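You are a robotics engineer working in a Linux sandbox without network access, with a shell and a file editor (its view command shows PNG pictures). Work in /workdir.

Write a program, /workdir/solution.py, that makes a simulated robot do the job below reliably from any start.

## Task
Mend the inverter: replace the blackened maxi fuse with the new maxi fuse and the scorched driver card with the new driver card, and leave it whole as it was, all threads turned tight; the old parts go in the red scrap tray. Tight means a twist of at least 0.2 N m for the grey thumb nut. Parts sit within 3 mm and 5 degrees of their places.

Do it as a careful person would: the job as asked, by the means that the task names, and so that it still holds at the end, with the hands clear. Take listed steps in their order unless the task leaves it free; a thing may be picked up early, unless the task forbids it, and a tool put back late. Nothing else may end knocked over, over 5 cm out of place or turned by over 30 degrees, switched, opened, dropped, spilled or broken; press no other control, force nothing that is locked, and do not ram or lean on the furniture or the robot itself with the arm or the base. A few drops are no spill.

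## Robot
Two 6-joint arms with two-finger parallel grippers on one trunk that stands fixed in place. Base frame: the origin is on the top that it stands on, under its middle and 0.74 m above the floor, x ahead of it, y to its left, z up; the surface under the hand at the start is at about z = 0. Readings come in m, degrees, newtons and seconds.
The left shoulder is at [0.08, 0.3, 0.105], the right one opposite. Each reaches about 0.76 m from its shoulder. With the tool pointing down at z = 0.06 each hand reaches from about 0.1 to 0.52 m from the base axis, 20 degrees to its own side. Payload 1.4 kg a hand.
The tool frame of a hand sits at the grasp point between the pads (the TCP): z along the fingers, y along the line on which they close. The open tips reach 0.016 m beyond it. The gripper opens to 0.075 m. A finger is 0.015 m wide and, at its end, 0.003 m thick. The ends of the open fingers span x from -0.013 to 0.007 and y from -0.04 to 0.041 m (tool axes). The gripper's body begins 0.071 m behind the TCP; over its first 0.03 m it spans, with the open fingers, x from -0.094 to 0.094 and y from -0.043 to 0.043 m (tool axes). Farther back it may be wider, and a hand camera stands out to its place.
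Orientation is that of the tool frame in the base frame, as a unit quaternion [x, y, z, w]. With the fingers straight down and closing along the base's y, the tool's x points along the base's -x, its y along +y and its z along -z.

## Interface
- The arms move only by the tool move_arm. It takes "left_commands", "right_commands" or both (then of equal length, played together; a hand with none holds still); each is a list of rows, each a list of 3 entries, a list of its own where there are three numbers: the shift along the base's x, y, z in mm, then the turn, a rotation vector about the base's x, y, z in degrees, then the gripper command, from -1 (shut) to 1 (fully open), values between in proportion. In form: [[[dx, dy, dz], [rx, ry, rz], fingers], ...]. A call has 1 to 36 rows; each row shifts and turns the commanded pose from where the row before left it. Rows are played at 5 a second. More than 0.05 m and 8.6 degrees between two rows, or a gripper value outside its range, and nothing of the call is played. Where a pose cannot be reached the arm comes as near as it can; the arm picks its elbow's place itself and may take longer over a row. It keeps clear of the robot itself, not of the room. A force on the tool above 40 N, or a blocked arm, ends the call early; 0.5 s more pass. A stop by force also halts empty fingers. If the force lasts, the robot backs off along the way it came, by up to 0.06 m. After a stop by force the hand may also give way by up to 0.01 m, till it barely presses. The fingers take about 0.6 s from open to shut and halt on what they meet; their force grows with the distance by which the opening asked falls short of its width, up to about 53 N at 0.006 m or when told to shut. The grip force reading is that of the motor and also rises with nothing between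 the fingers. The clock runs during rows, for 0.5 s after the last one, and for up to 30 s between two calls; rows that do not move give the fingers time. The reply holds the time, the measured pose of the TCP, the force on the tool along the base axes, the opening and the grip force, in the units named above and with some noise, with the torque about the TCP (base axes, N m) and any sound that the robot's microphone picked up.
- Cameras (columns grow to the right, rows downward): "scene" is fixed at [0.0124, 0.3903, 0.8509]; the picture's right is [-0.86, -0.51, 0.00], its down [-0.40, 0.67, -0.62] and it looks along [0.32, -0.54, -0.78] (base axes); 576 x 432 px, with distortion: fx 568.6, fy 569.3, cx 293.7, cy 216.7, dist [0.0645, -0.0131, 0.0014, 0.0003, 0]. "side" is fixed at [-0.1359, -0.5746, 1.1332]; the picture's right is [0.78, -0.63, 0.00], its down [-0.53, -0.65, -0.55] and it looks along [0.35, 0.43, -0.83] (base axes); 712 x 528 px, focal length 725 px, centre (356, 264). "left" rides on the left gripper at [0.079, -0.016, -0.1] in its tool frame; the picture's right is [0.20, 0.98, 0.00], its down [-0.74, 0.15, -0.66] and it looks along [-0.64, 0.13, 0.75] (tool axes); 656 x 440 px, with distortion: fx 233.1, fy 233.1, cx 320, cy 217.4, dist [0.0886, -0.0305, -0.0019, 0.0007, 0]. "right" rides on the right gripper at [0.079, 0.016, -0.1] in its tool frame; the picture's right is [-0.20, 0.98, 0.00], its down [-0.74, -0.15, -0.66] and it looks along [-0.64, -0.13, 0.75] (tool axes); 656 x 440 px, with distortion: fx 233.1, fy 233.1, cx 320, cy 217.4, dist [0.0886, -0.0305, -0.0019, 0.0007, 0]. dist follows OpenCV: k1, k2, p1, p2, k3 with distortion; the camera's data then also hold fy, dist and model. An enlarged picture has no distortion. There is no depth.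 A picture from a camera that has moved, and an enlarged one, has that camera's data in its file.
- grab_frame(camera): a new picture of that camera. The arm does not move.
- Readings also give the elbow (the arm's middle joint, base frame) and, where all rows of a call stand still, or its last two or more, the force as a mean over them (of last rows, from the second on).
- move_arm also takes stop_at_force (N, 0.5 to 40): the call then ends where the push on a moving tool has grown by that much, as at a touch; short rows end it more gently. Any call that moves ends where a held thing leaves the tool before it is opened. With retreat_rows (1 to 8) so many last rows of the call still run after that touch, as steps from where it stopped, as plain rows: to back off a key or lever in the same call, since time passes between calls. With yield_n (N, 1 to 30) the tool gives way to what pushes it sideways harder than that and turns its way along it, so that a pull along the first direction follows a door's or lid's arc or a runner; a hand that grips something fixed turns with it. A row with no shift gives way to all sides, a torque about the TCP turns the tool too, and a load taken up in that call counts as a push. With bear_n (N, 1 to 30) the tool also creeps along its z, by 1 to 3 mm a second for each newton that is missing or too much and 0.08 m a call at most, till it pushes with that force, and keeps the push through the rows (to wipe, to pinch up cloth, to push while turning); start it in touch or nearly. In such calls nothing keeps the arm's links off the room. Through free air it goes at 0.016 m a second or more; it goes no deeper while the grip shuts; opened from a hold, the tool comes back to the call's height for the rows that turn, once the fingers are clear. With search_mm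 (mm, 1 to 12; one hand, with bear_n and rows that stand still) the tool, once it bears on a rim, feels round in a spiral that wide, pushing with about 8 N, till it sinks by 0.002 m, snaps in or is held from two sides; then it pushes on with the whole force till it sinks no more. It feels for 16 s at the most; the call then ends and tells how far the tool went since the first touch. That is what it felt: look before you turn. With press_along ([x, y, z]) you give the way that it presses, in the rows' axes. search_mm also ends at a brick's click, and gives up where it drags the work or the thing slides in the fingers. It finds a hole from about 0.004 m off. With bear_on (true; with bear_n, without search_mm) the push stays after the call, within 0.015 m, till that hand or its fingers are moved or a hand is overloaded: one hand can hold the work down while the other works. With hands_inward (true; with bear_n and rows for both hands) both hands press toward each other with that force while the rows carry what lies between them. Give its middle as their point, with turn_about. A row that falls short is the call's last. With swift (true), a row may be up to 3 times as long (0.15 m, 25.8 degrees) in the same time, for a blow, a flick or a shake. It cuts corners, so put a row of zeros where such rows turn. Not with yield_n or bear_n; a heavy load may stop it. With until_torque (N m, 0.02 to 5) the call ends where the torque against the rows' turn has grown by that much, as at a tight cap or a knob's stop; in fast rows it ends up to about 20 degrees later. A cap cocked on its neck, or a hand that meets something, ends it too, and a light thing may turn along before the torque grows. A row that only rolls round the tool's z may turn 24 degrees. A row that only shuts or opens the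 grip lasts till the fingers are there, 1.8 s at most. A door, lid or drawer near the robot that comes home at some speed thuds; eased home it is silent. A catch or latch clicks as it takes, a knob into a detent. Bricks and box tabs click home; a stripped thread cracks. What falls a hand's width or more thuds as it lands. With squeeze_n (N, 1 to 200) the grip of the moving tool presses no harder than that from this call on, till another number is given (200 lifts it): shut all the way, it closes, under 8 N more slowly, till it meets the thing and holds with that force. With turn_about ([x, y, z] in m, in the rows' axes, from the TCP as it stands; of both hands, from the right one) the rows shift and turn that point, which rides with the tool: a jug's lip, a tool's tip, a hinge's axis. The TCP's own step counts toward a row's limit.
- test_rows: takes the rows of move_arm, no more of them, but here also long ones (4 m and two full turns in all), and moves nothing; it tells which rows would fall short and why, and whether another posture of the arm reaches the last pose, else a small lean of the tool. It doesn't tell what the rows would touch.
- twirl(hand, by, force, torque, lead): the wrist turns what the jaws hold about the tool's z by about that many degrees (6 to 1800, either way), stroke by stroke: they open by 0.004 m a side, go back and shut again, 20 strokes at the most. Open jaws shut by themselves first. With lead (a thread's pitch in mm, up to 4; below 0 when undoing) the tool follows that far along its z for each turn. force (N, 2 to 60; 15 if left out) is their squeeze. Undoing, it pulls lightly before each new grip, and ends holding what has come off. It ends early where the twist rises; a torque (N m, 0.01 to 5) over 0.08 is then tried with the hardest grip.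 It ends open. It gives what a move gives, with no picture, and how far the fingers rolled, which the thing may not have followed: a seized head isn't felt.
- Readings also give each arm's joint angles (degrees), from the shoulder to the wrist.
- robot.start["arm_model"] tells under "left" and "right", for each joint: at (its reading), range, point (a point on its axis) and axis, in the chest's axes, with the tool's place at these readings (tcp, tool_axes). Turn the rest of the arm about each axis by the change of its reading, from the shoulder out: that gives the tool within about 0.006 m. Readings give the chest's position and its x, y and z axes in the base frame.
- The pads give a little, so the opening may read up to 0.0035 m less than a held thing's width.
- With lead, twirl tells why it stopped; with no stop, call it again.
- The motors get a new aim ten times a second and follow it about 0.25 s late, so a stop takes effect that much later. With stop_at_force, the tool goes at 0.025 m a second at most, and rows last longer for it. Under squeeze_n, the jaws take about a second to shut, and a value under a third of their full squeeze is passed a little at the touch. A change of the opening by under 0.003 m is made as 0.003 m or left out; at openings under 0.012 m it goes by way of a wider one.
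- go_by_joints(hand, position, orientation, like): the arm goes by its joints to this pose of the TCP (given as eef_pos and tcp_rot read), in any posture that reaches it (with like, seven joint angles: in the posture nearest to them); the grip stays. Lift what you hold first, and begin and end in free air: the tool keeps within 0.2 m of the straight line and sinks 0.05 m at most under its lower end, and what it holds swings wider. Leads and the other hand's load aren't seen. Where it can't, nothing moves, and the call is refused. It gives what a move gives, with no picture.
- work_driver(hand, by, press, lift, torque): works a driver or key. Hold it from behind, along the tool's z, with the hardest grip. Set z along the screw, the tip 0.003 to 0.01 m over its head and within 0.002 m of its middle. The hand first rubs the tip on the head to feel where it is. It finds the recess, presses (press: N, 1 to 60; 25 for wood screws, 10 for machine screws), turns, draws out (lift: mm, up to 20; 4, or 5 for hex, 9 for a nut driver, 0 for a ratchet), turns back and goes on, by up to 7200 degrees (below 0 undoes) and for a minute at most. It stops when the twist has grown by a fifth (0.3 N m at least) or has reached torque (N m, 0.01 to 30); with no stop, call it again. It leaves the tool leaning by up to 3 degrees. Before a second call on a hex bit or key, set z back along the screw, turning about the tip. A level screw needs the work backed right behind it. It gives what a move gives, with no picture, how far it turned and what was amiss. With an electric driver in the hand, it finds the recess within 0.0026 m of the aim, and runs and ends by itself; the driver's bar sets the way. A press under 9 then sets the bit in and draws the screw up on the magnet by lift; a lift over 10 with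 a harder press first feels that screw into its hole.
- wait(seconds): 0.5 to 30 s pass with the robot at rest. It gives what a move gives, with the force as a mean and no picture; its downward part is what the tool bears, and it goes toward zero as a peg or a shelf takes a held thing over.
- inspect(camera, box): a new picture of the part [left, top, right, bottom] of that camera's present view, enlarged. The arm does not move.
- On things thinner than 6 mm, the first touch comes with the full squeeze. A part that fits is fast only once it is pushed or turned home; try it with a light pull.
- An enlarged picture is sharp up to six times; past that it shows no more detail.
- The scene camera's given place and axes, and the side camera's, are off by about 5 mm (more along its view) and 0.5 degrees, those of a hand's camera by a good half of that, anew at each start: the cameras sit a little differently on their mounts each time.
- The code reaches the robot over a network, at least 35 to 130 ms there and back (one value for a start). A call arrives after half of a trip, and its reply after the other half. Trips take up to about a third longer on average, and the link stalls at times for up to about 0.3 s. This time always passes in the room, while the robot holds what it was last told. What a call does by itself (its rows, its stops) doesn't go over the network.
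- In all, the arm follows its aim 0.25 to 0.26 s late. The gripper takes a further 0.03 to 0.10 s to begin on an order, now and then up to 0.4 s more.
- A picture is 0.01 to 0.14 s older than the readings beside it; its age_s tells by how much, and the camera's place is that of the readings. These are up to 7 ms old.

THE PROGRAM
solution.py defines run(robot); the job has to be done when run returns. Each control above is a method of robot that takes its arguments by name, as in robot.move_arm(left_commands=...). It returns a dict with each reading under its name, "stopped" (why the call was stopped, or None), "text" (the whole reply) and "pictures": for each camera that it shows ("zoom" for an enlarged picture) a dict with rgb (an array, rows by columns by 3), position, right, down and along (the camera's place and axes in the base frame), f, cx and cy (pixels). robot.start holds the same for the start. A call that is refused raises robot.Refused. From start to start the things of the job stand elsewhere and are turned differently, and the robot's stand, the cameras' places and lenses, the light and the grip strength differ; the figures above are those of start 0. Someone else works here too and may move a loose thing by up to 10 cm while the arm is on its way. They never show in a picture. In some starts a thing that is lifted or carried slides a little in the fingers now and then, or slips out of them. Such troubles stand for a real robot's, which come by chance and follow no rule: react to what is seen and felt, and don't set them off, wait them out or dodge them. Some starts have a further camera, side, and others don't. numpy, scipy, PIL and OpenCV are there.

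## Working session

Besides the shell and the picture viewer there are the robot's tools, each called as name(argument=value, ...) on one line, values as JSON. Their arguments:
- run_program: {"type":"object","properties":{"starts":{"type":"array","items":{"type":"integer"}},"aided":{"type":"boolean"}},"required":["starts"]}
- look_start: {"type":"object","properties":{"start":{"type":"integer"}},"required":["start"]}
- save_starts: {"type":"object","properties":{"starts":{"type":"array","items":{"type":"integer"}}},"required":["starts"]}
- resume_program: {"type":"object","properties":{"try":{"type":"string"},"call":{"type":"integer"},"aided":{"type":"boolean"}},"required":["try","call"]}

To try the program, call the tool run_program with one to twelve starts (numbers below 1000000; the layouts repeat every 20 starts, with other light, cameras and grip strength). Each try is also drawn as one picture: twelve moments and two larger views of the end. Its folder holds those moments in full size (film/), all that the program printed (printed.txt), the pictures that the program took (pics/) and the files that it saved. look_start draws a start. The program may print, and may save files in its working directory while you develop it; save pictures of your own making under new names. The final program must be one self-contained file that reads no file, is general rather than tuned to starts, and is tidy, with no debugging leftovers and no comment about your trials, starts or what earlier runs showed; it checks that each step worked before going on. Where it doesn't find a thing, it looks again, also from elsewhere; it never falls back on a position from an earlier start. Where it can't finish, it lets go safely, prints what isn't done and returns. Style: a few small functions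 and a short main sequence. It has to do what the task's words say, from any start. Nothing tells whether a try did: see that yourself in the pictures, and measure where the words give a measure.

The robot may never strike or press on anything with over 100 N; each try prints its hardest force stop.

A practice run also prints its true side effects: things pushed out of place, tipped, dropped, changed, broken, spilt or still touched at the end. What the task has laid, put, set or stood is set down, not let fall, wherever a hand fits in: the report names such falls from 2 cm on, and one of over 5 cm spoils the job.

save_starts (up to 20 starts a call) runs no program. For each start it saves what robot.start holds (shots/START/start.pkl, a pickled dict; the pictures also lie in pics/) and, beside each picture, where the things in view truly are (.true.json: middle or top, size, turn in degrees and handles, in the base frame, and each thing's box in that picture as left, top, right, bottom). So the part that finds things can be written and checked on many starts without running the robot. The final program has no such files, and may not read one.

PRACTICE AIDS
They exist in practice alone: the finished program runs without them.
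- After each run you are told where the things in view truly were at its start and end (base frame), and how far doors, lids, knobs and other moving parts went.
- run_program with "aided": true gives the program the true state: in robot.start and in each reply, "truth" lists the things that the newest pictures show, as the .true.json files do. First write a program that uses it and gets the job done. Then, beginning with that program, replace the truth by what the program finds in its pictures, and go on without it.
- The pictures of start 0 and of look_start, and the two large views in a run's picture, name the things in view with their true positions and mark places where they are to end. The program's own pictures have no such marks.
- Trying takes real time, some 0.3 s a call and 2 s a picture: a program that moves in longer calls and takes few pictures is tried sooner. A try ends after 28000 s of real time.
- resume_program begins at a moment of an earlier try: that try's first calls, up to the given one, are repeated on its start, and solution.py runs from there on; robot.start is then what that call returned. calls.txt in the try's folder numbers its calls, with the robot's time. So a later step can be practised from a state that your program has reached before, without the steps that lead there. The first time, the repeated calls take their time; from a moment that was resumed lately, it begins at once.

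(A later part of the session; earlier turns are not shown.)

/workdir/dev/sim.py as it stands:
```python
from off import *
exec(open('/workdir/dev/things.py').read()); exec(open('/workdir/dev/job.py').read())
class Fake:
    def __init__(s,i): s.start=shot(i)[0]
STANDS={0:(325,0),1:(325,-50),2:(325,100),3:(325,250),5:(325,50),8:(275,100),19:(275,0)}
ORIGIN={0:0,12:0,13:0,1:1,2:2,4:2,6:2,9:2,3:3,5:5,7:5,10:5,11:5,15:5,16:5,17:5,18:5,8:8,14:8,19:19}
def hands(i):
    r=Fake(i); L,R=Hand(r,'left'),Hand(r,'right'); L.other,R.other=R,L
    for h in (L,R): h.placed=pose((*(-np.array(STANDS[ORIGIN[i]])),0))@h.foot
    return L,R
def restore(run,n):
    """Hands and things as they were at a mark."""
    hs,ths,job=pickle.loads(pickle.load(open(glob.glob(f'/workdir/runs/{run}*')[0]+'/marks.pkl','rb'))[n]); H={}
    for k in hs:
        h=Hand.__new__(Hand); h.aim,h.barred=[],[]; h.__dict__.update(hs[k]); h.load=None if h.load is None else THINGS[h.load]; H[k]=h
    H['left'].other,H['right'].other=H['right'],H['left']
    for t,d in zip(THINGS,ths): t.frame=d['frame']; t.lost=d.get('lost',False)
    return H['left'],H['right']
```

```bash
cd /workdir && cat dev/job.py
```

```text
# ---------------------------------------------------------------- what stands in the way

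ROOM = [box((0, 0), (900, 900), -7), box((50, 0), (162, 382), 2),
        Solid(np.array([(x, y, z) for x, z in ((222, 0), (415, 0), (415, 265)) for y in (-260, 260)])),
        box((0, -770), (900, 100), 900), Solid(block(200, 200, 900, 250) + (235, 625, 0))]
FIXTURES = ([box((x, y), half, 22) for x in (-62, 177) for y, half in ((-165, (9, 19)), (-240, (5, 25)))]
            + [box((138, 245), (35, 50), 12), box((0, 5), (63, 104), 32), box((27, 0), (22, 75), 52)]
            + [box(pin, (4, 4), 72) for pin in PINS])
PILLARS = [box(stud, (4, 4), 87) for stud in STUDS]
LEANS = (15, 0, 30, 40, -15, -28)
TRIES = ((0, 0, 0), (0, 0, 0), (2, 0, 0), (-2, 0, 0), (0, 2, 0), (0, -2, 0))
PARKING = {COVER: (-12, 245, 82), GUARD: (138, 245, 28)}


def obstacles(*apart):
    return [thing for thing in ROOM + FIXTURES + PILLARS + [thing for thing in THINGS if not thing.lost] if thing not in apart]


def descent(hand, frame):
    """A pose, and those on the way down to it."""
    return [frame] + [hand.eased(shifted(frame, Z * up)) for up in np.arange(SAFE - frame[2, 3], 5, -28)]

# ---------------------------------------------------------------- looking


def withdraw(hand):
    """Park an arm beside its end of the board."""
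    foot = hand.placed[:3, 3]
    aside = max(0, hand.side * foot[1] + (440 if hand.side > 0 else 285))
    place = foot + (max(205 ** 2 - aside ** 2, 70 ** 2) ** .5, -hand.side * aside, 45)
    if norm(hand.place - place) > 40:
        hand.travel(tool(place, hand.bearing(place), 10))


def screens(thing, eye):
    """The blocks of other things that lie next to a thing or hide some of it."""
    points = apply(thing.frame, thing.wires[::5, :3])
    return [apply(other.frame, solid.points) for other in THINGS if other is not thing and not other.lost
            for solid in other.body + other.trim if norm(other.place - thing.place) < 80
            or solid.hides(apply(inv(other.frame), points), apply(inv(other.frame), eye)).any()]


def better(*found):
    """Of some poses, each with its score, the best."""
    return max(found, key=lambda entry: entry[1])


def see(hand, thing, spread, tries=8):
    """Look closely for a thing near the pose that it is thought to have, and correct that pose."""
    picture = hand.zoom(thing.place, (.5 * norm(thing.size) + 2.5 * max(spread[:3])) * (2 if thing in NUTS else 1))
    fingers = hand.fingers(hand.true())
    if hand.other.load is thing:
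        fingers += hand.other.fingers(thing.frame @ inv(hand.other.held))
    fingers += screens(thing, picture.frame[:3, 3])
    frame, score = thing.track(picture, thing.frame, spread, fingers, tries)
    if score < .5 and tries:
        frame, score = better((frame, score), thing.track(picture, thing.frame, 2 * np.array(spread), fingers, 24))
    if score > .3:
        thing.seen_at(frame, picture.frame[:3, 3], spread)
        if hand.load is thing:
            hand.held = inv(hand.true()) @ thing.frame
    return score > .3


def sight_gap(hand, frame, place, *apart):
    """How closely the line from a place to the camera of a hand at a pose passes what may hide that place."""
    way = np.linspace(place + 10 * Z, (frame @ hand.mount)[:3, 3], 24)
    return min(thing.distance(way).min() for thing in (COVER, *NUTS, *FIXTURES[5:7]) if thing in obstacles(*apart))


def hover(hand, place, thing=None):
    """Look down on a place, with the board in view if that can be; whether the hand has room to do so."""
    toward = heading(np.array([110, np.clip(place[1], -250, 250), 0]) - place)
    least = place[2] + max(70, norm(thing.size) * .7) if thing and not hand.load else SAFE
    back = pose(X * max(0, norm(thing.size) - 70) / 4) if thing else pose()
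    outward, options = turn(Z * hand.bearing(place)) @ X, []
    yaws, heights = hand.bearing(place) + np.arange(-100, 101, 20), (least, least + 30, max(least, SAFE) + 20)
    for yaw, height, out in itertools.product(yaws, heights, (0, 50)):
        frame = hand.eased(tool((*(place + out * outward)[:2], height), yaw) @ back)
        hidden = np.clip(17 - sight_gap(hand, frame, place, thing), 0, 14)
        cost = abs(wrap(yaw - toward)) / 30 + height / 25 + out / 10 + hidden
        options.append((cost, 75, descent(hand, frame)))
    if hand.best(options, obstacles(hand.load), 20)[0] is None:
        return False
    withdraw(hand.other)
    if not hand.load:
        hand.opening(75)
    hand.travel(hand.choose(options, obstacles(hand.load), 20)[1][0])
    hand.locate()
    return True


def look_at(hands, place, thing=None):
    """Hover over a place with the nearer hand, or with the other if it is hardly farther; returns the hand that does."""
    distances = [norm(place - hand.placed[:3, 3]) for hand in hands]
    for distance, hand in sorted(zip(distances, hands), key=lambda entry: entry[0]):
        if distance < min(distances) + 220 and hover(hand, place, thing):
            return hand


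def fixed_pictures(robot):
    for name in ('scene', 'side'):
        if name in robot.start['pictures']:
            data = robot.grab_frame(camera=name)['pictures'][name]
            yield Picture(data, white_balance(data['rgb'], (1.015, 1, .95)))


def views(hands, near):
    """Pictures of the table: from the hands as they are, from the fixed cameras, and from the hands round a place."""
    for hand in sorted(hands, key=lambda hand: norm(hand.place - near)):
        yield hand.picture()
    for hand in hands:
        withdraw(hand)
    for picture in fixed_pictures(hands[0].robot):
        picture.frame = hands[0].base @ picture.frame
        yield picture
    places = itertools.product((-230, -100, 30, 150), range(-360, 361, 120), [60])
    for place in sorted(places, key=lambda place: norm(place - near))[:10]:
        hand = look_at(hands, np.array(place, float))
        if hand:
            yield hand.picture()


def sightings(hands, thing):
    """Places where a thing may lie: under where it was last, then wherever a patch of its colour and size shows."""
    near, area, level = thing.place, np.prod(np.sort(thing.size)[1:]), thing.height + 6
    if near[2] > 0:
        yield np.r_[near[:2], apply(thing.seat, thing.middle)[2] if thing.over_seat else ground(near) + thing.height]
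    for picture in views(hands, near):
        places = [thing.resting(picture, picture.project(np.r_[rim.mean(0), level]), thing.tilts[0])
                  for rim in patches(picture, thing.colour(picture), level) if .2 < cv2.contourArea(rim) / area < 2.5]
        places = [place for place in places if -385 < place[0] < 225 and norm(place - near) < (280 if near[2] > 0 else 500)]
        yield from sorted(places, key=lambda place: norm(place - near))[:3]


def mistaken(thing, place):
    """Whether another nut lies at a place where a nut is looked for."""
    return thing in NUTS and any(norm((nut.place - place)[:2]) < 18 for nut in NUTS if nut is not thing and not nut.lost)


def look_alikes(thing):
    """The blocks of other things that may be taken for a nut."""
    blocks = [(nut, *nut.body) for nut in NUTS if nut is not thing] + [(COVER, *COVER.trim)] if thing in NUTS else []
    return [apply(other.frame, solid.points) for other, solid in blocks if not other.lost]


def make_out(hands, thing, place):
    """Look at a place from close by; whether the thing lies there or next to it."""
    for _ in range(2):
        hand = look_at(hands, place, thing)
        if not hand:
            break
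        picture, fingers = hand.zoom(place, .5 * norm(thing.size) + 22), hand.fingers(hand.true()) + look_alikes(thing)
        frame, score = thing.lying(picture, place, fingers)
        if norm((place - thing.seat[:3, 3])[:2]) < 30:
            frame, score = better((frame, score), thing.track(picture, thing.seat, [8, 8, 8, 4, 4, 6], fingers, 16))
        place, expected = apply(frame, thing.middle), place
        if score < .25 or mistaken(thing, place):
            break
        if score > .45 and norm(place - expected) < 15 + norm(thing.size) / 10:
            thing.frame, thing.lost = frame, False
            return True
    return False


def find(hand, thing):
    """Find how a thing lies, if that is not known."""
    hands, tried = (hand, hand.other), []
    for place in sightings(hands, thing) if thing.lost else ():
        if all(norm((place - other)[:2]) > 20 for other in tried) and not mistaken(thing, place):
            tried.append(place)
            if make_out(hands, thing, place) or len(tried) > 12:
                break
    if thing.lost:
        thing.upset = True
        raise Failed(f'the {thing.name} is not to be seen')

# ---------------------------------------------------------------- taking and setting down


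def close_on(hand, thing, width, opening=0):
    hand.jaws(opening)
    if abs(hand.width - width + .8) > 2.5:
        raise Failed(f'the fingers have missed the {thing.name}')
    hand.load, hand.held, hand.span, thing.lost = thing, inv(hand.true()) @ thing.frame, hand.width, False


def release(hand, by=18):
    hand.load = None
    hand.jaws(hand.width + by)


def come_down(hand, grip, over=18):
    hand.glide(shifted(grip, Z * over))
    hand.settle(shifted(grip, Z * over), 1, 1.2)
    hand.glide(grip, 5)


def reach_for(hand, thing, grip, opening, unseen):
    """Bring the open fingers round a thing, after looking from close by that it is still there, unless it may go unseen."""
    hand.opening(opening)
    hand.travel(shifted(grip, 30 * Z))
    hand.locate()
    before, middle = thing.frame, thing.place
    if not (unseen or see(hand, thing, np.r_[abs(before[:3, :3].T) @ (5, 5, 2), 3, 3, 3])) or norm(thing.place - middle) > 15:
        return False
    yaw = angles(thing.frame[:3, :3] @ before[:3, :3].T)[2] * (thing not in NUTS)
    come_down(hand, pose(thing.place, turn(Z * yaw)) @ shifted(grip, -middle))
    return True


def take(hand, thing, grips):
    """Grip a loose thing. grips(hand, thing) gives the ways to do so, as (cost, opening, poses, width)."""
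    def blind(grip):
        return sight_gap(hand, shifted(grip, 30 * Z), thing.place, thing) < 6

    for again in range(3):
        if hand.load is not thing:
            find(hand, thing)
            withdraw(hand.other)
            options = [(cost + 3 * blind(frames[0]), opening, frames, width)
                       for cost, opening, frames, width in grips(hand, thing)]
            thing.lost = True
            opening, (grip, *_), width = hand.choose(options, obstacles(thing), 6)
            if reach_for(hand, thing, grip, opening, again and (thing.upset or blind(grip))):
                close_on(hand, thing, width)
    if hand.load is not thing:
        raise Failed(f'the {thing.name} does not stay in its place')


def carry(hand, frame, over):
    """Carry the load to a height over a pose, then look where the hand is and how the load sits in it."""
    height = max(SAFE, 105 + hand.place[2] - hand.load.lowest(hand.load.frame))
    hand.travel(shifted(frame, Z * over) @ inv(hand.held), height)
    hand.locate()
    see(hand, hand.load, [2, 2, 4, 3, 3, 3] if hand.load in NUTS else [3] * 6)


def set_down(hand, frame):
    """Set the load down so that it touches what it would touch at a pose."""
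    thing = hand.load
    carry(hand, frame, 16)
    target = hand.eased(frame @ inv(hand.held))
    target = shifted(target, Z * (thing.lowest(frame) - thing.lowest(target @ hand.held)))
    hand.settle(shifted(target, Z * 16), 2, 2)
    hand.glide(shifted(target, -Z * 3), 4)
    thing.left_at(shifted(frame, (thing.place - apply(frame, thing.middle)) * (X + Y)))
    release(hand)
    hand.rise(SAFE)


def take_somehow(hand, thing, grips):
    """Lift a loose thing, with the other hand if that one holds it or can take it better; returns the hand that has it."""
    def merit(hand):
        return hand.best(grips(hand, thing), obstacles(thing), 6)[1]

    holder = hand.other if hand.other.load else hand
    if not holder.load:
        find(hand, thing)
        if merit(hand) < 0:
            withdraw(hand)
            holder = max(hand, hand.other, key=merit)
        take(holder, thing, grips)
        holder.glide(shifted(holder.true(), 30 * Z), 6)
    return holder


def pick_up(hand, thing, grips, suits, better_place):
    """Get a loose thing into a hand in a grip that suits; if it lies badly for that, it is first laid in a better place."""
    for _ in range(5):
        holder = take_somehow(hand, thing, grips)
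        if holder is hand and suits(hand):
            return
        set_down(holder, better_place(holder, hand))
    raise Failed(f'the {thing.name} cannot be taken the right way')

# ---------------------------------------------------------------- the nuts


def on_knob(top, yaw):
    """The tool's pose on a nut. Its lean puts the wrist right above the nut."""
    return tool(top - 5 * Z, yaw, 15) @ pose(-8 * Z)


def headings(hand, top):
    """The headings, from least to greatest, through which the hand can turn a nut."""
    def reach(sense):
        yaws = hand.bearing(top) + sense * np.arange(0, 130, 2)
        return list(itertools.takewhile(lambda yaw: hand.room(on_knob(top, yaw)) > 4, yaws))[-1]
    return reach(-1), reach(1)


def stroke(hand, top, start, end, grip=on_knob(0 * Z, 0)):
    return [hand.joints(pose(top, turn(Z * yaw)) @ grip) for yaw in np.linspace(start, end, int(abs(end - start) / 21) + 2)[1:]]


def nearest(hands, place):
    hand = min(hands, key=lambda hand: norm(place - hand.placed[:3, 3]))
    withdraw(hand.other)
    return hand


def comes_free(hand):
    """Pull lightly, and again till what the fingers hold either comes along or holds back."""
    start = hand.true()
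    for force in (5, 6, 7, 8, 9):
        hand.push(force * Z)
        risen, pull = hand.place[2] - start[2, 3], -hand.force[2]
        if risen > 11 or pull > (5.5 if risen < 3 else 10):
            break
    free = risen > 6 and pull < 9 and hand.squeeze > 8
    hand.let_up()
    if risen > 3 and not free:
        hand.glide(start, 3)
    return free


def askew(held):
    """How far the axis of a nut, at a pose in the tool's frame, is from the one that it is turned about."""
    return slant(on_knob(0 * Z, 0) @ held)


def ready_to_turn(hand):
    return askew(hand.held) < 11


def by_knob(hand, nut):
    """Ways to grip a loose nut; the cheapest hold it as it is turned."""
    knob = apply(nut.frame, -5 * Z)
    knob[2] = max(knob[2], nut.lowest(nut.frame) + 10.5)
    for turned, pitch in itertools.product(range(-105, 106, 15), LEANS):
        grip = tool(knob, hand.bearing(knob) + turned, pitch) @ pose(-8 * Z)
        if abs(grip[:3, 1] @ nut.frame[:3, 2]) < .17:
            yield abs(turned) / 30 + min(askew(inv(grip) @ nut.frame), 40 + abs(pitch - 40)) / 4, 44, descent(hand, grip), 25.8


def nut_place(hand, taker):
    """A pose to put the held nut down at: in the taker's reach, as upright and as near its mark as can be."""
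< truncated lines 340-565 >
...le(grip, 1.2, 2)


def hold_down(hand, keep_off):
    """Grip the stud on the hand's own side, and press the chassis against the board and its stops."""
    stud = np.array((-51, -86 * hand.side, 73))
    holds = [(abs(pitch - 45) / 10, 26, [tool(stud, 90 * hand.side, pitch) @ pose(-8 * Z)]) for pitch in range(25, 61, 5)]
    opening, (grip,) = hand.choose(holds, obstacles(*PILLARS) + keep_off, 25)
    from_own_side(hand, grip, opening)
    hand.jaws(0)
    if not 2 < hand.width < 12:
        raise Failed('the fingers have missed the stud')


def pull_out(hand, part):
    """Pull a part from its socket while the other hand holds the chassis."""
    holder, opening, part.frame = hand.other, part.size[0] + 15, part.seat
    grip = part.seat @ upright(hand, 12 if part is OLD_FUSE else 40)
    way = Z + (apply(grip, -TOOL) - grip[:3, 3]) / norm(TOOL)
    way, links = way / way[2], hand.joints(grip)
    sprung = hand.true(links + hand.strain(links, 23 * way))
    withdraw(hand)
    hold_down(holder, hand.solids(grip, opening) + hand.solids(sprung, opening))
    from_own_side(hand, grip, opening)
    close_on(hand, part, part.size[0] - .4)
    holder.push(np.array((0, 17 * holder.side, -20)))
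    for force in range(19, 36, 4):
        hand.push(force * way)
        if part.frame[2, 3] > part.seat[2, 3] + 12 and abs(hand.force[2]) < 10:
            break
    else:
        hand.relax()
        release(hand)
        part.frame = part.seat
    holder.relax()
    holder.jaws(26)
    hand.rise(105)
    holder.glide(holder.true() @ pose(-40 * Z))
    withdraw(holder)
    if not hand.load:
        raise Failed(f'the {part.name} does not come out')


def tray_places(hand):
    """Ways to lay the load in the tray; the cheapest leave it lying low, beside what is there already."""
    part = hand.load
    for along, turned, pitch, lean in itertools.product((-26, 26), range(-90, 91, 30), (10, 30, 50), (0, -30, 30)):
        spot = apply(TRAY.frame, along * X)
        frame = hand.eased(tool((*spot[:2], 45), hand.bearing(spot) + turned, pitch) @ pose(rotation=turn(X * lean))) @ hand.held
        frame = shifted(frame, np.r_[(spot - apply(frame, part.middle))[:2], 12 - part.lowest(frame)])
        taken = any(norm((other.place - spot)[:2]) < 25 for other in (OLD_FUSE, OLD_CARD) if other is not part)
        grip = frame @ inv(hand.held)
        yield apply(frame, part.middle)[2] / 3 + abs(turned) / 90 + 5 * taken, hand.width + 18, descent(hand, grip), frame


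def over_tray(hand):
    """Hover over the tray; whether it is still in its place."""
    TRAY.lost = TRAY.lost or not (hover(hand, TRAY.place) and see(hand, TRAY, [6, 6, 3, 1, 1, 6]))
    return not TRAY.lost


def discard(hand):
    part = hand.load
    if not over_tray(hand):
        find(hand, TRAY)
    withdraw(hand.other)
    walls = [Solid(apply(TRAY.frame, block(*half, 0, -25) + side * np.array(middle)))
             for half, middle in (((3, 45), (63, 0, 0)), ((65, 3), (0, 43, 0))) for side in (-1, 1)]
    set_down(hand, hand.choose(tray_places(hand), obstacles(TRAY, OLD_FUSE, OLD_CARD) + walls)[-1])
    part.frame = part.laid((*part.place[:2], 12 + part.height), 0, part.tilts[0])
    part.lost = not over_tray(hand)
    picture = hand.zoom(TRAY.place, 85)
    floor = apply(TRAY.frame, np.stack(np.broadcast_arrays(np.arange(-58, 59)[:, None], np.arange(-38, 39), -12), -1))
    covered = sample(np.float32(~TRAY.colour(picture)), picture.project(floor))[norm(floor - part.place, axis=2) < 45].sum()
    show(hand, f'covered {covered:.0f}')
    if part.lost or covered < .35 * part.size[1] * part.size[2]:
        part.lost = True
        raise Failed(f'the {part.name} is not in the tray')


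def scrap(hand, part):
    find(hand, TRAY)
    find(hand, part)
    if part.seated:
        pull_out(hand, part)
    if hand.load or hand.other.load or TRAY.distance(np.r_[part.place[:2], 20]) > -3:
        discard(take_somehow(hand, part, pinches))

# ---------------------------------------------------------------- the new parts


def pinches(hand, part, lie=None):
    """Ways to pinch a lying part. The cheapest take its width and leave its top ahead and free, as it is handed over."""
    lie, width = part.frame if lie is None else lie, part.size[1]

    def way(spot, sunk, yaw, pitch):
        return descent(hand, tool(apply(lie, spot) - sunk * Z, heading(lie[:3, 2]) + yaw, pitch) @ pose((-3.5, 0, -16)))

    spots, length, sunk = ((17, 12, 6), 33.5, 3.5) if part in (FUSE, OLD_FUSE) else ((7,), 9, 1)
    for yaw, (rank, down), pitch in itertools.product((0, 180), enumerate(spots), (35, 26, 15, 0, -12, -22)):
        cost = (35 - pitch) / 15 if yaw == rank == 0 and pitch > 20 else 2 + abs(pitch) / 50
        frames = way(-down * Z, 3.5, yaw, pitch)
        for play in (14, 9):
            yield cost + rank / 2 + (14 - play) / 8, width + play, frames, width - .4
    for yaw, aside, pitch in itertools.product((90, -90, 70, -70, 110, -110), (-8.3, 8.3), (20, 0, -15, -30)):
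        yield 4 + abs(abs(yaw) - 90) / 10 + abs(pitch) / 50, length + 14, way((0, aside, -length / 2), sunk, yaw, pitch), length


def by_faces(giver):
    """Grips on the faces of a pinched part, in the part's frame, each with its gap to the fingers that pinch it."""
    part, pinching = giver.load, [Solid(points) for points in giver.fingers(giver.true())]
    for pitch, aside in itertools.product(range(12, 37, 6), (0, -1.5, -3)):
        grip = shifted(upright(giver.other, pitch), (0, (30 - pitch) / 5 + aside, 2.5))
        edges = np.vstack([Solid(points).wires(2)[:, :3] for points in giver.fingers(part.frame @ grip, part.size[0] + 18)])
        yield grip, pitch, min(solid.distance(edges).min() for solid in pinching)


def ready_to_pass(hand):
    """Whether the pinched part's top points ahead and leaves the other hand's fingers room."""
    if hand.load is FUSE and hand.held[2, 0] > 0:
        hand.held = hand.held @ pose(rotation=turn(Z * 180))
        hand.bring_load()
    return hand.held[0, 2] < -.75 and any(gap > 1.5 for *_, gap in by_faces(hand))


def part_place(hand, taker):
    """A pose to lay the held part down at, from which the taker can pinch it the right way."""
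    part, options, good = hand.load, [], 0
    tilt = min(part.tilts + [-tilt for tilt in part.tilts], key=lambda tilt: abs(np.sin(np.radians(tilt)) + part.frame[2, 0]))
    for x, y in sorted(itertools.product(range(-110, 141, 25), range(-210, 181, 30)), key=norm):
        spot = apply(hand.base, (220 + x, y - 160, 0))
        spot[2] = ground(spot) + part.height
        if good < 12 and abs(spot[0] + 122) > 35 and min(thing.distance(spot) for thing in obstacles(part, *ROOM)) > 38:
            for turned in range(-105, 106, 15):
                lie = part.laid(spot, taker.bearing(spot) + turned + 180 * (tilt < 0), tilt)
                frames = descent(hand, shifted(lie @ inv(hand.held), 3 * Z))
                if min(map(hand.room, frames)) > 3 and hand.clearance(frames[0], hand.width + 18, obstacles(part)) > 0:
                    merit = taker.best(itertools.islice(pinches(taker, part, lie), 0, 4, 2), obstacles(part), 6)[1]
                    good += merit > 4
                    cramped = max(0, 210 - norm((spot - taker.placed[:3, 3])[:2])) / 25
                    cost = norm([x, y]) / 100 + abs(turned) / 100 + cramped - max(merit, -3)
                    options.append((cost, hand.width + 18, frames, lie))
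    return hand.choose(options, obstacles(part), 7)[-1]


def hand_over(giver, taker):
    """Pass a part from a pinch by its width to a grip by its faces."""
    part = giver.load
    pitch = 30 + np.degrees(np.arcsin(giver.held[2, 2]))
    meetings = [(out / 10, 50, [giver.eased(giver.base @ tool((175 + out, -50 - aside, 120), 100, pitch))])
                for out, aside in ((0, 0), (25, 10), (50, 25), (70, 40))]
    giver.travel(giver.choose(meetings, obstacles(part), 15)[1][0])
    see(giver, part, [3, 1, 3, 1, 6, 1], 4)
    opening = part.size[0] + 18
    options = [(pitch / 12 - min(gap, 5), opening, [part.frame @ shifted(grip, back * Z) for back in (0, 60)], grip)
               for grip, pitch, gap in by_faces(giver)]
    grip = taker.choose(options, obstacles(part))[-1]
    taker.opening(opening)
    taker.travel(part.frame @ shifted(grip, 60 * Z), 170)
    for back, spread, tries in ((60, 10, 30), (26, 4, 10), (16, 2, 4), (0, 2, 4)):
        taker.glide(part.frame @ shifted(grip, back * Z), max(4, back / 4))
        if not see(taker, part, [spread] * 3 + [spread / 5] * 3, tries):
            raise Failed(f'the {part.name} is not seen in the other hand')
        if back < 20:
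            taker.settle(part.frame @ shifted(grip, back * Z), 1, 1.5)
    close_on(taker, part, part.size[0] - .4)
    release(giver)
    giver.glide(giver.true() @ pose(-50 * Z))
    withdraw(giver)
    see(taker, part, [3, 4, 4, 4, 3, 3], 24)


def over_socket(hand, part, offset):
    """Bring the held part's tip onto the mouth of its socket."""
    socket = SOCKETS[part]
    depth = socket.seat[2, 3] - part.lowest(part.seat)
    hand.glide(shifted(part.seat, Z * (depth + 7)) @ inv(hand.held), 5)
    socket.frame = socket.seat
    see(hand, socket, [2, 2, .4, .3, .3, 1], 0)
    target = shifted(socket.frame @ inv(socket.seat) @ part.seat, offset) @ inv(hand.held)
    hand.settle(shifted(target, Z * (depth + 7)), .5, .8)
    hand.glide(shifted(target, Z * depth), 2)


def press_in(hand, part):
    """Press the held part down, harder and harder while it sinks into its socket; whether it has snapped in."""
    for force in (6, 11, 16, 21, 26, 30):
        hand.push(-force * Z)
        show(hand, f'in {untwist(inv(part.seat) @ part.frame)} {truth(hand.robot, part.name[4:])}')
        snapped = 'snap' in hand.reply['text']
        if snapped or force > 6 and part.lowest(part.frame) > SOCKETS[part].frame[2, 3] - 2.5:
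            break
    if snapped:
        hand.push(-20 * Z)
    hand.let_up()
    return snapped


def plug(hand, part):
    """Push the held part home in its socket, and try it with a light pull."""
    carry(hand, part.seat, 30)
    for x, y in 2 * ((-.5, 1.2), (-1.2, 1.2), (-.5, .2), (-1, 2.2), (.3, 1.2)):
        over_socket(hand, part, (x, y, 0))
        show(hand, f'at {untwist(inv(SOCKETS[part].frame @ inv(SOCKETS[part].seat) @ part.seat) @ part.frame)} {truth(hand.robot, part.name[4:])}')
        snapped = press_in(hand, part)
        see(hand, part, [2, 2, 2, 2, 1, 1])
        ray = apply(part.frame, -30 * Z) - (hand.true() @ hand.mount)[:3, 3]
        sunk = SOCKETS[part].frame[2, 3] - part.lowest(part.frame)
        if abs(sunk) < 3 and not snapped:
            hand.held = inv(hand.true()) @ shifted(part.frame, ray * sunk / ray[2])
        elif not comes_free(hand):
            if not snapped:
                press_in(hand, part)
            release(hand, 10)
            part.frame = part.seat
            hand.rise(SAFE)
            return
    raise Failed(f'the {part.name} does not go in')


def fit_new(left, right, part):
    if left.load is not part or abs(left.held[1, 0]) < .8:
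        pick_up(right, part, pinches, ready_to_pass, part_place)
        hand_over(right, left)
    plug(left, part)

# ---------------------------------------------------------------- the start


def get_ready(hands):
    """Find the board, and calibrate each hand's camera and joints on it."""
    board, count = better(*map(find_board, fixed_pictures(hands[0].robot)))
    if count < 80:
        raise Failed('the board is not to be seen')
    for hand in hands:
        hand.placed = inv(board) @ hand.foot
    for hand, y in zip(hands, (260, -470)):
        for x, yaw in ((-20, 0), (30, 30), (-50, -30), (60, -30)):
            hand.travel(tool((x, y, 135), yaw))
            if hand.calibrate():
                break
        hand.opening(75)
        for x, yaw in ((0, 10), (40, 30), (60, -20)):
            hand.swing(tool((x, -240 * hand.side, 150), yaw * hand.side))
            hand.balance()
            if hand.locate():
                break
        else:
            raise Failed(f'the {hand.name} camera does not show the board')


def survey(hand):
    for thing in (TRAY, FUSE, CARD):
        find(hand, thing)


def recover(hand):
    """Bring a hand back into free air after a step has failed."""
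    hand.relax()
    if not hand.load and hand.squeeze > 5:
        hand.jaws(hand.width + 14)
    hand.rise(SAFE)


def attempt(hands, step, *arguments):
    """Do a step, and again from where things stand if it fails; whether it worked."""
    for _ in range(8):
        try:
            step(*arguments)
            return True
        except Failed as trouble:
            print(f'Trouble: {trouble}.')
            for hand in sorted(hands, key=lambda hand: -hand.place[2]):
                with contextlib.suppress(Failed):
                    recover(hand)
    return False


def plan(left, right):
    for thing in (TRAY, FUSE, CARD):
        thing.frame, thing.lost = pose((-60, -220, -99)), True
    return [('find the board', get_ready, (left, right)),
            ('look round', survey, right),
            *[('take a nut off', take_off, (left, right), nut) for nut in NUTS],
            ('take the cover off', lift_off, left, COVER),
            ('take the guard off', lift_off, left, GUARD),
            ('scrap the old fuse', scrap, left, OLD_FUSE),
            ('fit the new fuse', fit_new, left, right, FUSE),
            ('scrap the old card', scrap, right, OLD_CARD),
            ('fit the new card', fit_new, left, right, CARD),
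            ('put the guard back', put_back, left, GUARD),
            ('put the cover back', put_back, left, COVER),
            *[('screw a nut on', screw_on, (left, right), nut) for nut in NUTS]]


def spare_places(hand):
    """Ways to lay the load, as it is held, on a free part of the table."""
    thing = hand.load
    for x, y, turned in itertools.product(range(-260, 170, 40), range(-440, 441, 40), (-90, 0, 90)):
        spot = np.array((x, y, 30.))
        frame = tool(spot, hand.bearing(spot) + turned, 15) @ hand.held
        frame = shifted(frame, Z * (ground(spot) - thing.lowest(frame)))
        if min(other.distance(apply(frame, thing.middle)) for other in obstacles(thing, *ROOM)) > norm(thing.size) / 2:
            yield norm(spot - hand.place) / 100, hand.width + 18, descent(hand, frame @ inv(hand.held)), frame


def finish(hand):
    """Lay down what a hand still holds, and park it."""
    with contextlib.suppress(Failed):
        if hand.load:
            set_down(hand, hand.choose(spare_places(hand), obstacles(hand.load))[-1])
        withdraw(hand)


def run(robot):
    left, right = Hand(robot, 'left'), Hand(robot, 'right')
    left.other, right.other = right, left
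    steps = plan(left, right)
    while steps and attempt((left, right), *steps[0][1:]):
        steps.pop(0)
    finish(left)
    finish(right)
    print('Not done: ' + ', '.join(step[0] for step in steps) + '.' if steps else 'The inverter is mended.')
```

```bash
cd /workdir && sed -n 338,568p dev/job.py
```

```text
def nut_place(hand, taker):
    """A pose to put the held nut down at: in the taker's reach, as upright and as near its mark as can be."""
    nut, options = hand.load, []
    around = obstacles(nut, *ROOM[:2])
    reserved = [box(PARKING[thing], thing.size[:2] / 2 + 25, 60) for thing in PARKING]
    for x, y in itertools.product((118, 150, 90, -92, -150), range(-364, 365, 28)):
        top = np.array((x, y, ground((x, y)) + 17))
        retake = [(0, 44, [on_knob(top, taker.bearing(top))])]
        if min(thing.distance(top) for thing in around + reserved) > 30 and taker.best(retake, around)[1] > 4:
            for turned, pitch in itertools.product((0, -45, 45, -90, 90), LEANS):
                frame = tool(top, hand.bearing(top) + turned, pitch) @ hand.held
                frame = shifted(frame, np.r_[(top - apply(frame, nut.middle))[:2], ground(top) - nut.lowest(frame)])
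                grip = frame @ inv(hand.held)
                if hand.shape(grip, 46)[:, 2].min() > ground(top):
                    cost = norm(top - (118, nut.seat[1, 3], 25)) / 25 + abs(turned) / 15 + slant(frame) / 2
                    options.append((cost, 46, [grip], frame))
    return hand.choose(options, around, 12)[-1]


def round_nut(hand, top, yaw):
    """Bring the open fingers round a nut that is on its stud."""
    hand.opening(58)
    hand.travel(on_knob(top + 40 * Z, hand.bearing(top)))
    hand.locate()
    for height, end in ((40, 2 * hand.bearing(top) - yaw), (24, yaw)):
        hand.swing(on_knob(top + height * Z, end))
        hand.locate()
    come_down(hand, on_knob(top, yaw), 24)
    hand.settle(on_knob(top, yaw), 1.8, 2.5)


def wind_back(hand, top, yaw):
    """Take the fingers round a nut to a new heading, wide open and a little raised so that they catch on nothing."""
    hand.jaws(58)
    now = hand.bearing(top) + wrap(heading(hand.true()[:3, 1]) - 90 - hand.bearing(top))
    hand.follow(stroke(hand, top + 4 * Z, now, yaw), swift=True)
    if norm(hand.place - on_knob(top, yaw)[:3, 3]) > 18:
        raise Failed('a finger has caught on a nut')
    hand.settle(on_knob(top, yaw), 1.8, 2.5)


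def grip_knob(hand, nut, opening):
    hand.jaws(opening)
    if not 24 < hand.width < 28:
        nut.lost = True
        raise Failed('the fingers have missed a nut')


def unscrew(hand, nut):
    """Turn a nut off its stud, and keep hold of it."""
    top = np.r_[nut.seat[:2, 3], min(nut.frame[2, 3], 103.5)]
    first, last = headings(hand, top)
    round_nut(hand, top, first)
    for _ in range(20):
        grip_knob(hand, nut, 21)
        top[2] = min(top[2] + (last - first) / 360, 103.5)
        hand.follow(stroke(hand, top, first, last), swift=True)
        nut.frame = pose(top)
        if top[2] > 102 and comes_free(hand):
            nut.frame = hand.true() @ inv(on_knob(0 * Z, 0))
            close_on(hand, nut, 25.8, 20)
            hand.rise(SAFE)
            return
        wind_back(hand, top, first)
    raise Failed('a nut does not come off')


def take_off(hands, nut):
    hand = nearest(hands, nut.seat[:3, 3])
    find(hand, nut)
    if nut.over_seat and not hand.load:
        unscrew(hand, nut)
    pick_up(hand, nut, by_knob, ready_to_turn, nut_place)
    set_down(hand, nut_place(hand, hand))


def start_thread(hand, nut):
    """Put the held nut on its stud and turn it till the thread holds it."""
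    top = nut.seat[:3, 3] + 7 * Z
    first, last = headings(hand, top)
    hand.held = inv(hand.true()) @ pose(nut.frame[:3, 3], (hand.true() @ inv(on_knob(0 * Z, 0)))[:3, :3])
    for offset in TRIES:
        carry(hand, pose(top, turn(Z * hand.bearing(top))), 20)
        grip = shifted(on_knob(0 * Z, 0), -(on_knob(0 * Z, 0) @ hand.held)[:3, 3])
        above = pose(top + offset + 8 * Z, turn(Z * last)) @ grip
        hand.swing(shifted(above, 6 * Z))
        hand.locate()
        hand.glide(above, 4)
        hand.settle(above, .6, 1)
        hand.glide(shifted(above, -9 * Z), 2)
        hand.push(-4 * Z)
        hand.follow(stroke(hand, top + offset, last, first, grip), -4 * Z)
        hand.let_up()
        if not comes_free(hand):
            hand.load, nut.frame = None, pose(top - Z)
            return
    set_down(hand, nut_place(hand, hand))
    nut.lost = nut.upset = True
    raise Failed('a nut does not take its thread')


def nip_up(hand, nut, top, yaw):
    """Turn a nut on by small steps, with the hardest grip; whether it is tight."""
    grip_knob(hand, nut, 20)
    twists = []
    for step in range(10):
        hand.follow(stroke(hand, top, yaw - 2.5 * step, yaw - 2.5 * (step + 1)))
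        show(hand, f'twist {hand.torque[2]:.2f}')
        twists.append(hand.torque[2])
        if step > 2 and not .2 < twists[-1] < .62:
            break
    hand.let_up()
    hand.jaws(44)
    return max(twists) > .44 and twists[-1] > .28


def tighten(hand, nut):
    """Run a nut down with a grip that slips once it seats, and then turn it tight."""
    top, seats = np.r_[nut.seat[:2, 3], nut.frame[2, 3]], False
    first, last = headings(hand, top)
    if hand.place[2] > top[2] + 20:
        round_nut(hand, top, last)
    else:
        wind_back(hand, top, last)
    for _ in range(24):
        if seats and nip_up(hand, nut, top, last):
            hand.rise(SAFE)
            return
        grip_knob(hand, nut, 23)
        top[2] = max(top[2] - (last - first) / 360, nut.seat[2, 3])
        hand.follow(stroke(hand, top, last - 10 * seats, first), swift=True)
        show(hand, f'twist {hand.torque[2]:.2f}')
        nut.frame, seats = pose(top), hand.torque[2] > .17 or top[2] == nut.seat[2, 3]
        wind_back(hand, top, last)
    raise Failed('a nut does not come tight')


def screw_on(hands, nut):
    hand = nearest(hands, nut.seat[:3, 3])
    if hand.load or nut.lost or not nut.over_seat:
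        find(hand, nut)
        if nut.over_seat:
            take(hand, nut, by_knob)
        else:
            pick_up(hand, nut, by_knob, ready_to_turn, nut_place)
        if not nut.over_seat or comes_free(hand):
            start_thread(hand, nut)
        release(hand, 19)
    tighten(hand, nut)
    if nut.frame[2, 3] > nut.seat[2, 3] + 2:
        unscrew(hand, nut)
        raise Failed('a nut has jammed before it was down')

# ---------------------------------------------------------------- the cover and the guard


def by_handle(hand, thing):
    """Ways to grip the cover or the guard so that it reaches its parking place; the cheapest reach its seat too."""
    width, depth = (16, 0) if thing is COVER else (13.5, 7.5)
    for yaw, pitch in itertools.product((-90, 90), range(-20, 41, 5)):
        grip, cost = tool(Z * depth, yaw, pitch), abs(pitch - 12) / 10
        frames = descent(hand, thing.frame @ grip) + descent(hand, pose(PARKING[thing]) @ grip)
        high = shifted(thing.seat, 68 * Z) @ grip
        lean = norm(untwist(inv(high) @ hand.eased(high)))
        yield cost + lean / 2, width + 20, frames + [thing.seat @ grip, hand.eased(high)], width
        yield cost + 12, width + 20, frames, width


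def above(hand, frame, height):
    """The tool's pose that has the middle of the load's underside at a height over where it is at a pose."""
    target, underside = hand.eased(shifted(frame, Z * height) @ inv(hand.held)), 2 * hand.load.middle
    return shifted(target, apply(frame, underside) + Z * height - apply(target @ hand.held, underside))


def lift(hand, thing):
    if hand.load is not thing:
        take(hand, thing, by_handle)
        hand.locate()
        see(hand, thing, [2, 2, 2, 1, 1, 1], 2)
        hand.glide(above(hand, thing.frame, 68 if thing is COVER else 45), 5)


def lift_off(hand, thing):
    lift(hand, thing)
    set_down(hand, pose(PARKING[thing]))


def put_back(hand, thing):
    lift(hand, thing)
    if hand.room(thing.seat @ inv(hand.held)) < 0:
        lift_off(hand, thing)
        lift(hand, thing)
    height = 66 if thing is COVER else 22
    carry(hand, thing.seat, height)
    hand.settle(above(hand, thing.seat, height), 1, .7)
    for offset in TRIES:
        hand.glide(shifted(thing.seat, Z * 13) @ inv(hand.held), 5)
        hand.locate()
        see(hand, thing, [2, 2, 2, 1, 1, 1], 2)
        target = shifted(thing.seat, offset) @ inv(hand.held)
        hand.settle(shifted(target, Z * 13), .5, .5)
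        hand.glide(shifted(target, -2 * Z), 2)
        hand.push(-5 * Z)
        show(hand, f'on {untwist(inv(thing.seat) @ thing.frame)}')
        if thing.frame[2, 3] < thing.seat[2, 3] + 2.5:
            hand.let_up()
            release(hand)
            hand.rise(SAFE + 10)
            return
    raise Failed(f'the {thing.name} does not go on')

# ---------------------------------------------------------------- the old parts


def upright(hand, pitch):
    """The tool's pose on the faces of a standing part, in the part's frame."""
    return tool(-6 * Z, 90 * hand.side, pitch) @ pose(-8 * Z)


def from_own_side(hand, grip, opening):
    """Bring the open fingers round something in the chassis, keeping to the hand's own side of it."""
    hand.opening(opening)
    hand.travel(tool((grip[0, 3], grip[1, 3] - 70 * hand.side, SAFE), 90 * hand.side, 8))
    hand.locate()
    hand.glide(shifted(grip, Z * (SAFE - 15 - grip[2, 3])))
    hand.locate()
    come_down(hand, grip, 32)
    hand.settle(grip, 1.2, 2)


def hold_down(hand, keep_off):
```

```bash
cd /workdir && export PYTHONPATH=$PYTHONPATH:/workdir/dev && python3 dev/final.py && python3 dev/lint.py solution.py 1 | head -20; time python3 dev/fake.py 3 2>&1 | tail -15 | cut -c1-200
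```

```text
1887 lines; longest 130 ; over 130: 0
unused ['run']
unused local seen_at {'eye', 'spread'}
get_ready True 8 0.8s | survey True 33 2.9s | take_off True 59 1.1s | take_off True 57 1.0s | take_off True 57 0.5s | take_off True 56 0.4s | lift_off True 12 0.2s | lift_off True 12 0.2s | scrap True
real	0m16.163s
user	0m16.122s
sys	0m0.168s
```

```bash
cd /workdir && export PYTHONPATH=$PYTHONPATH:/workdir/dev && python3 dev/fake.py 3 2>&1 | tail -5 | tr '|' '\n' | cut -c1-100 | tr '\n' '|'; echo; cat dev/dbg.py | cut -c1-220
```

```text
get_ready True 8 0.7s | survey True 33 2.3s | take_off True 59 0.8s | take_off True 57 0.5s | take_off True 57 0.5s | take_off True 56 0.5s | lift_off True 12 0.2s | lift_off True 12 0.2s | scrap True 26 0.6s | fit_new True 44 2.2s | scrap True 24 0.6s | fit_new True 43 2.1s | put_back True 15 0.3s | put_back True 16 0.2s | screw_on True 77 0.7s | screw_on True 77 0.7s | screw_on True 77 0.8s | screw_on True 77 0.7s | The inverter is mended.|

# ---- development only
import pickle, time, builtins, traceback, glob
np.set_printoptions(precision=1, suppress=True, linewidth=220)
LOG = []; HANDS = {}; MARKS = {}; JOB = {}; DEPTH = [0]
TRACE = open('trace.txt', 'w', buffering=1)
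def print(*a, **k):
    builtins.print(*a, file=TRACE, **k)
    if str(a[0]).startswith('Trouble'): builtins.print(JOB.get('step'), LOG[-1]['n'], *a)
def say(*a): builtins.print(*a); print(*a)
class Spy:
    def __init__(s, robot):
        s._r = robot; s.start = robot.start; s.Refused = robot.Refused; s.n = 0; s.tag = ''; s.last = robot.start
    def __getattr__(s, name):
        def call(**kw):
            try: r = getattr(s._r, name)(**kw)
            except s.Refused as ex: s.n += 1; print(s.n, 'REFUSED', name, str(ex)[:200]); raise
            s.n += 1
            if 'time' in r: s.last = r
            e = {k: v for k, v in r.items() if k != 'pictures'}
            e['pics'] = {c: dict(p, rgb=cv2.imencode('.png', p['rgb'])[1].tobytes()) for c, p in r.get('pictures', {}).items()}
            e.update(call=name, kw=kw, n=s.n, tag=s.tag, hands={k: dict(true=h.true(), mount=h.mount, q=h.q, width=h.width, command=h.command, band=h.band, gains=h.gains) for k, h in HANDS.items()})
            x = [l for l in r.get('text', '').split('\n') if l and not l.startswith(('time', 'left_', 'right_', 'chest', 'stops so far', 'hardest')) and 'allow a turn' not in l]
            if x and name not in ('grab_frame', 'inspect'): print(s.n, '!!', name, ' | '.join(x)[:260])
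            LOG.append(e)
            return r
        return call
def show(h, note='', target=None):
    T = h.true(); s = f'{h.robot.n} {note} {h.name[0]} p{T[:3,3]}'
    if target is not None: s += f' e{(T[:3,3]-target[:3,3])}{angles(T[:3,:3]@target[:3,:3].T)}'
    print(s, 'F', h.force, 'lag', h.command - h.q, 'w %.1f' % h.width, h.squeeze)
def thing(robot, name): return [t for t in robot.last.get('truth', []) if name in t['name']]
def truth(robot, name):
    name = {'fuse': 'new maxi', 'card': 'new driver'}.get(name, name)
    return [np.round(1000 * np.array(t.get('centre', t.get('top'))) - JOB['origin'], 1).tolist() + [t['yaw'], t.get('tilt')] for t in thing(robot, name)]
def traced(cls, name, after):
    f = getattr(cls, name)
    def g(s, *a, **k):
        DEPTH[0] += 1
        try: r = f(s, *a, **k)
        finally: DEPTH[0] -= 1
        after(s, r, *a, **k); return r
    setattr(cls, name, g)
traced(Hand, '__init__', lambda h, r, *a: HANDS.update({h.name: h}))
traced(Hand, 'locate', lambda h, r: print(h.robot.n, 'fix', h.name[0], h.count, h.surprise))
traced(Hand, 'calibrate', lambda h, r: print(h.robot.n, 'cal', r, h.cal.round(2).tolist()))
traced(Hand, 'settle', lambda h, r, f, *a, **k: show(h, f'settle {r}', h.eased(f)))
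traced(Hand, 'glide', lambda h, r, f, *a, **k: DEPTH[0] or show(h, 'glide', h.eased(f)))
traced(Hand, 'travel', lambda h, r, f, *a, **k: show(h, 'travel', h.eased(f)))
traced(Hand, 'push', lambda h, r, f, *a, **k: show(h, f'push {np.array(f)}'))
traced(Hand, 'jaws', lambda h, r, w: show(h, f'jaws {w:.0f}'))
traced(Hand, 'best', lambda h, r, *a, **k: setattr(h, 'gap', (r[1] + r[0][0], r[0][0]) if r[0] else (0, 0)))
traced(Hand, 'choose', lambda h, r, *a, **k: print('chose gap %.1f cost %.1f' % h.gap, r[0], 'yaw %.0f pitch %.0f' % (heading(r[1][0][:3, 1]) - 90, np.degrees(np.arcsin(-r[1][0][2, 0]))), r[1][0][:3, 3], r[2:] if len(r) 
def _seen(t, r, picture, f, *a, **k):
    if DEPTH[0]: return
    LOG[-1]['seen'] = ((THINGS + list(SOCKETS.values())).index(t), r[0], picture.frame, r[1], f); f = f if np.ndim(f) == 2 else pose(f)
    print(LOG[-1]['n'], 'seen', t.name, '%.2f' % r[1], untwist(r[0]), 'change', apply(r[0], t.middle) - apply(f, t.middle), angles(r[0][:3, :3] @ f[:3, :3].T))
traced(Thing, 'track', _seen); traced(Thing, 'lying', _seen)
def state():
    ix = lambda t: None if t is None else THINGS.index(t)
    return pickle.dumps(({k: {a: (ix(b) if a == 'load' else b) for a, b in h.__dict__.items() if a not in ('robot', 'lens', 'reply', 'other')} for k, h in HANDS.items()},
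                         [{a: b for a, b in t.__dict__.items() if a in ('frame', 'lost')} for t in THINGS], JOB))
def mark(robot, label=''):
    MARKS[robot.n] = state(); print('==== mark', robot.n, label, 't=%.0f' % robot.last['time'])
def marked(name):
    f = globals()[name]
    def g(h, *a):
        JOB['time'] = h.robot.last['time']; mark(h.robot, name); return f(h, *a)
    globals()[name] = g
for _n in ('plug', 'hand_over', 'discard', 'start_thread', 'tighten'): marked(_n)
def dump(robot):
    MARKS[robot.n] = state(); pickle.dump(LOG, open('log.pkl', 'wb')); pickle.dump(MARKS, open('marks.pkl', 'wb'))
def load_state(robot):
    """Find the mark that matches the resumed moment."""
    t = robot.start['time']; qs = {k: Hand(robot, k).q for k in ('left', 'right')}; found = []
    for d in sorted(glob.glob('/workdir/runs/*/marks.pkl'), reverse=True):
        for n, blob in pickle.load(open(d, 'rb')).items():
            try: hs, ths, job = pickle.loads(blob)
            except ValueError: continue
            if len(hs) == 2 and 'step' in job and job['step'] is not None and 'q' in hs['left']:
                found.append((max(abs(h['q'] - qs[k]).max() for k, h in hs.items()) + abs(job.get('time', 0) - t) / 20, d, n, hs, ths, job))
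    miss, d, n, hs, ths, job = min(found, key=lambda f: f[0])
    say('resumed', d[14:], n, 'miss %.2f' % miss, 'time', t, job['time']); return n, hs, ths, job
def resume(robot):
    n, hs, ths, job = load_state(robot); robot.n = n; JOB.update(job)
    for k in hs:
        h = Hand.__new__(Hand); h.aim, h.barred, h.gains = [], [], np.ones(3); h.__dict__.update(hs[k]); h.robot = robot; HANDS[k] = h
        h.load = None if h.load is None else THINGS[h.load]
        h.lens = Picture(robot._r.grab_frame(camera=k)['pictures'][k]); robot.n += 1; h.read(robot.start)
    HANDS['left'].other, HANDS['right'].other = HANDS['right'], HANDS['left']
    return ths
def develop(robot, last=99, extra=None):
    robot = Spy(robot)
    try:
        if robot.start['time'] > 1:
            robot.start = dict(robot.start); pics = {}
            for c in ('left', 'right', 'scene'): pics[c] = robot._r.grab_frame(camera=c)['pictures'][c]
            robot.start['pictures'] = pics
            ths = resume(robot); robot.n += 3; L, R = HANDS['left'], HANDS['right']; steps = plan(L, R)
            for t, d in zip(THINGS, ths): t.frame = d['frame']; t.lost = d.get('lost', False)
            if 'v' not in JOB: JOB['step'] += 1; JOB['v'] = 2
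        else:
            L, R = Hand(robot, 'left'), Hand(robot, 'right'); L.other, R.other = R, L; steps = plan(L, R); JOB['step'] = 0; JOB['v'] = 2
        for k in range(JOB['step'], min(last, len(steps))):
            JOB['step'] = k; JOB['time'] = robot.last['time']; mark(robot, f'step {k} {steps[k][0]}')
            if not attempt((L, R), *steps[k][1:]): raise Failed('gave up')
            JOB['step'] = k + 1; o = inv(L.base)[:3, 3]; JOB['origin'] = np.array([np.round((o[0] - 25) / 50) * 50 + 25, np.round(o[1] / 50) * 50, 0])
        JOB['time'] = robot.last['time']; mark(robot, 'end')
        if extra: extra(robot, L, R)
        elif last > 50: finish(L); finish(R)
        say('done', robot.n, robot.last['time'], 'cpu %.0f' % time.process_time())
    except Exception as ex:
        print(traceback.format_exc()); say('FAILED step', JOB.get('step'), 'call', robot.n, repr(ex)[:200])
    finally: JOB['time'] = robot.last['time']; dump(robot)
```

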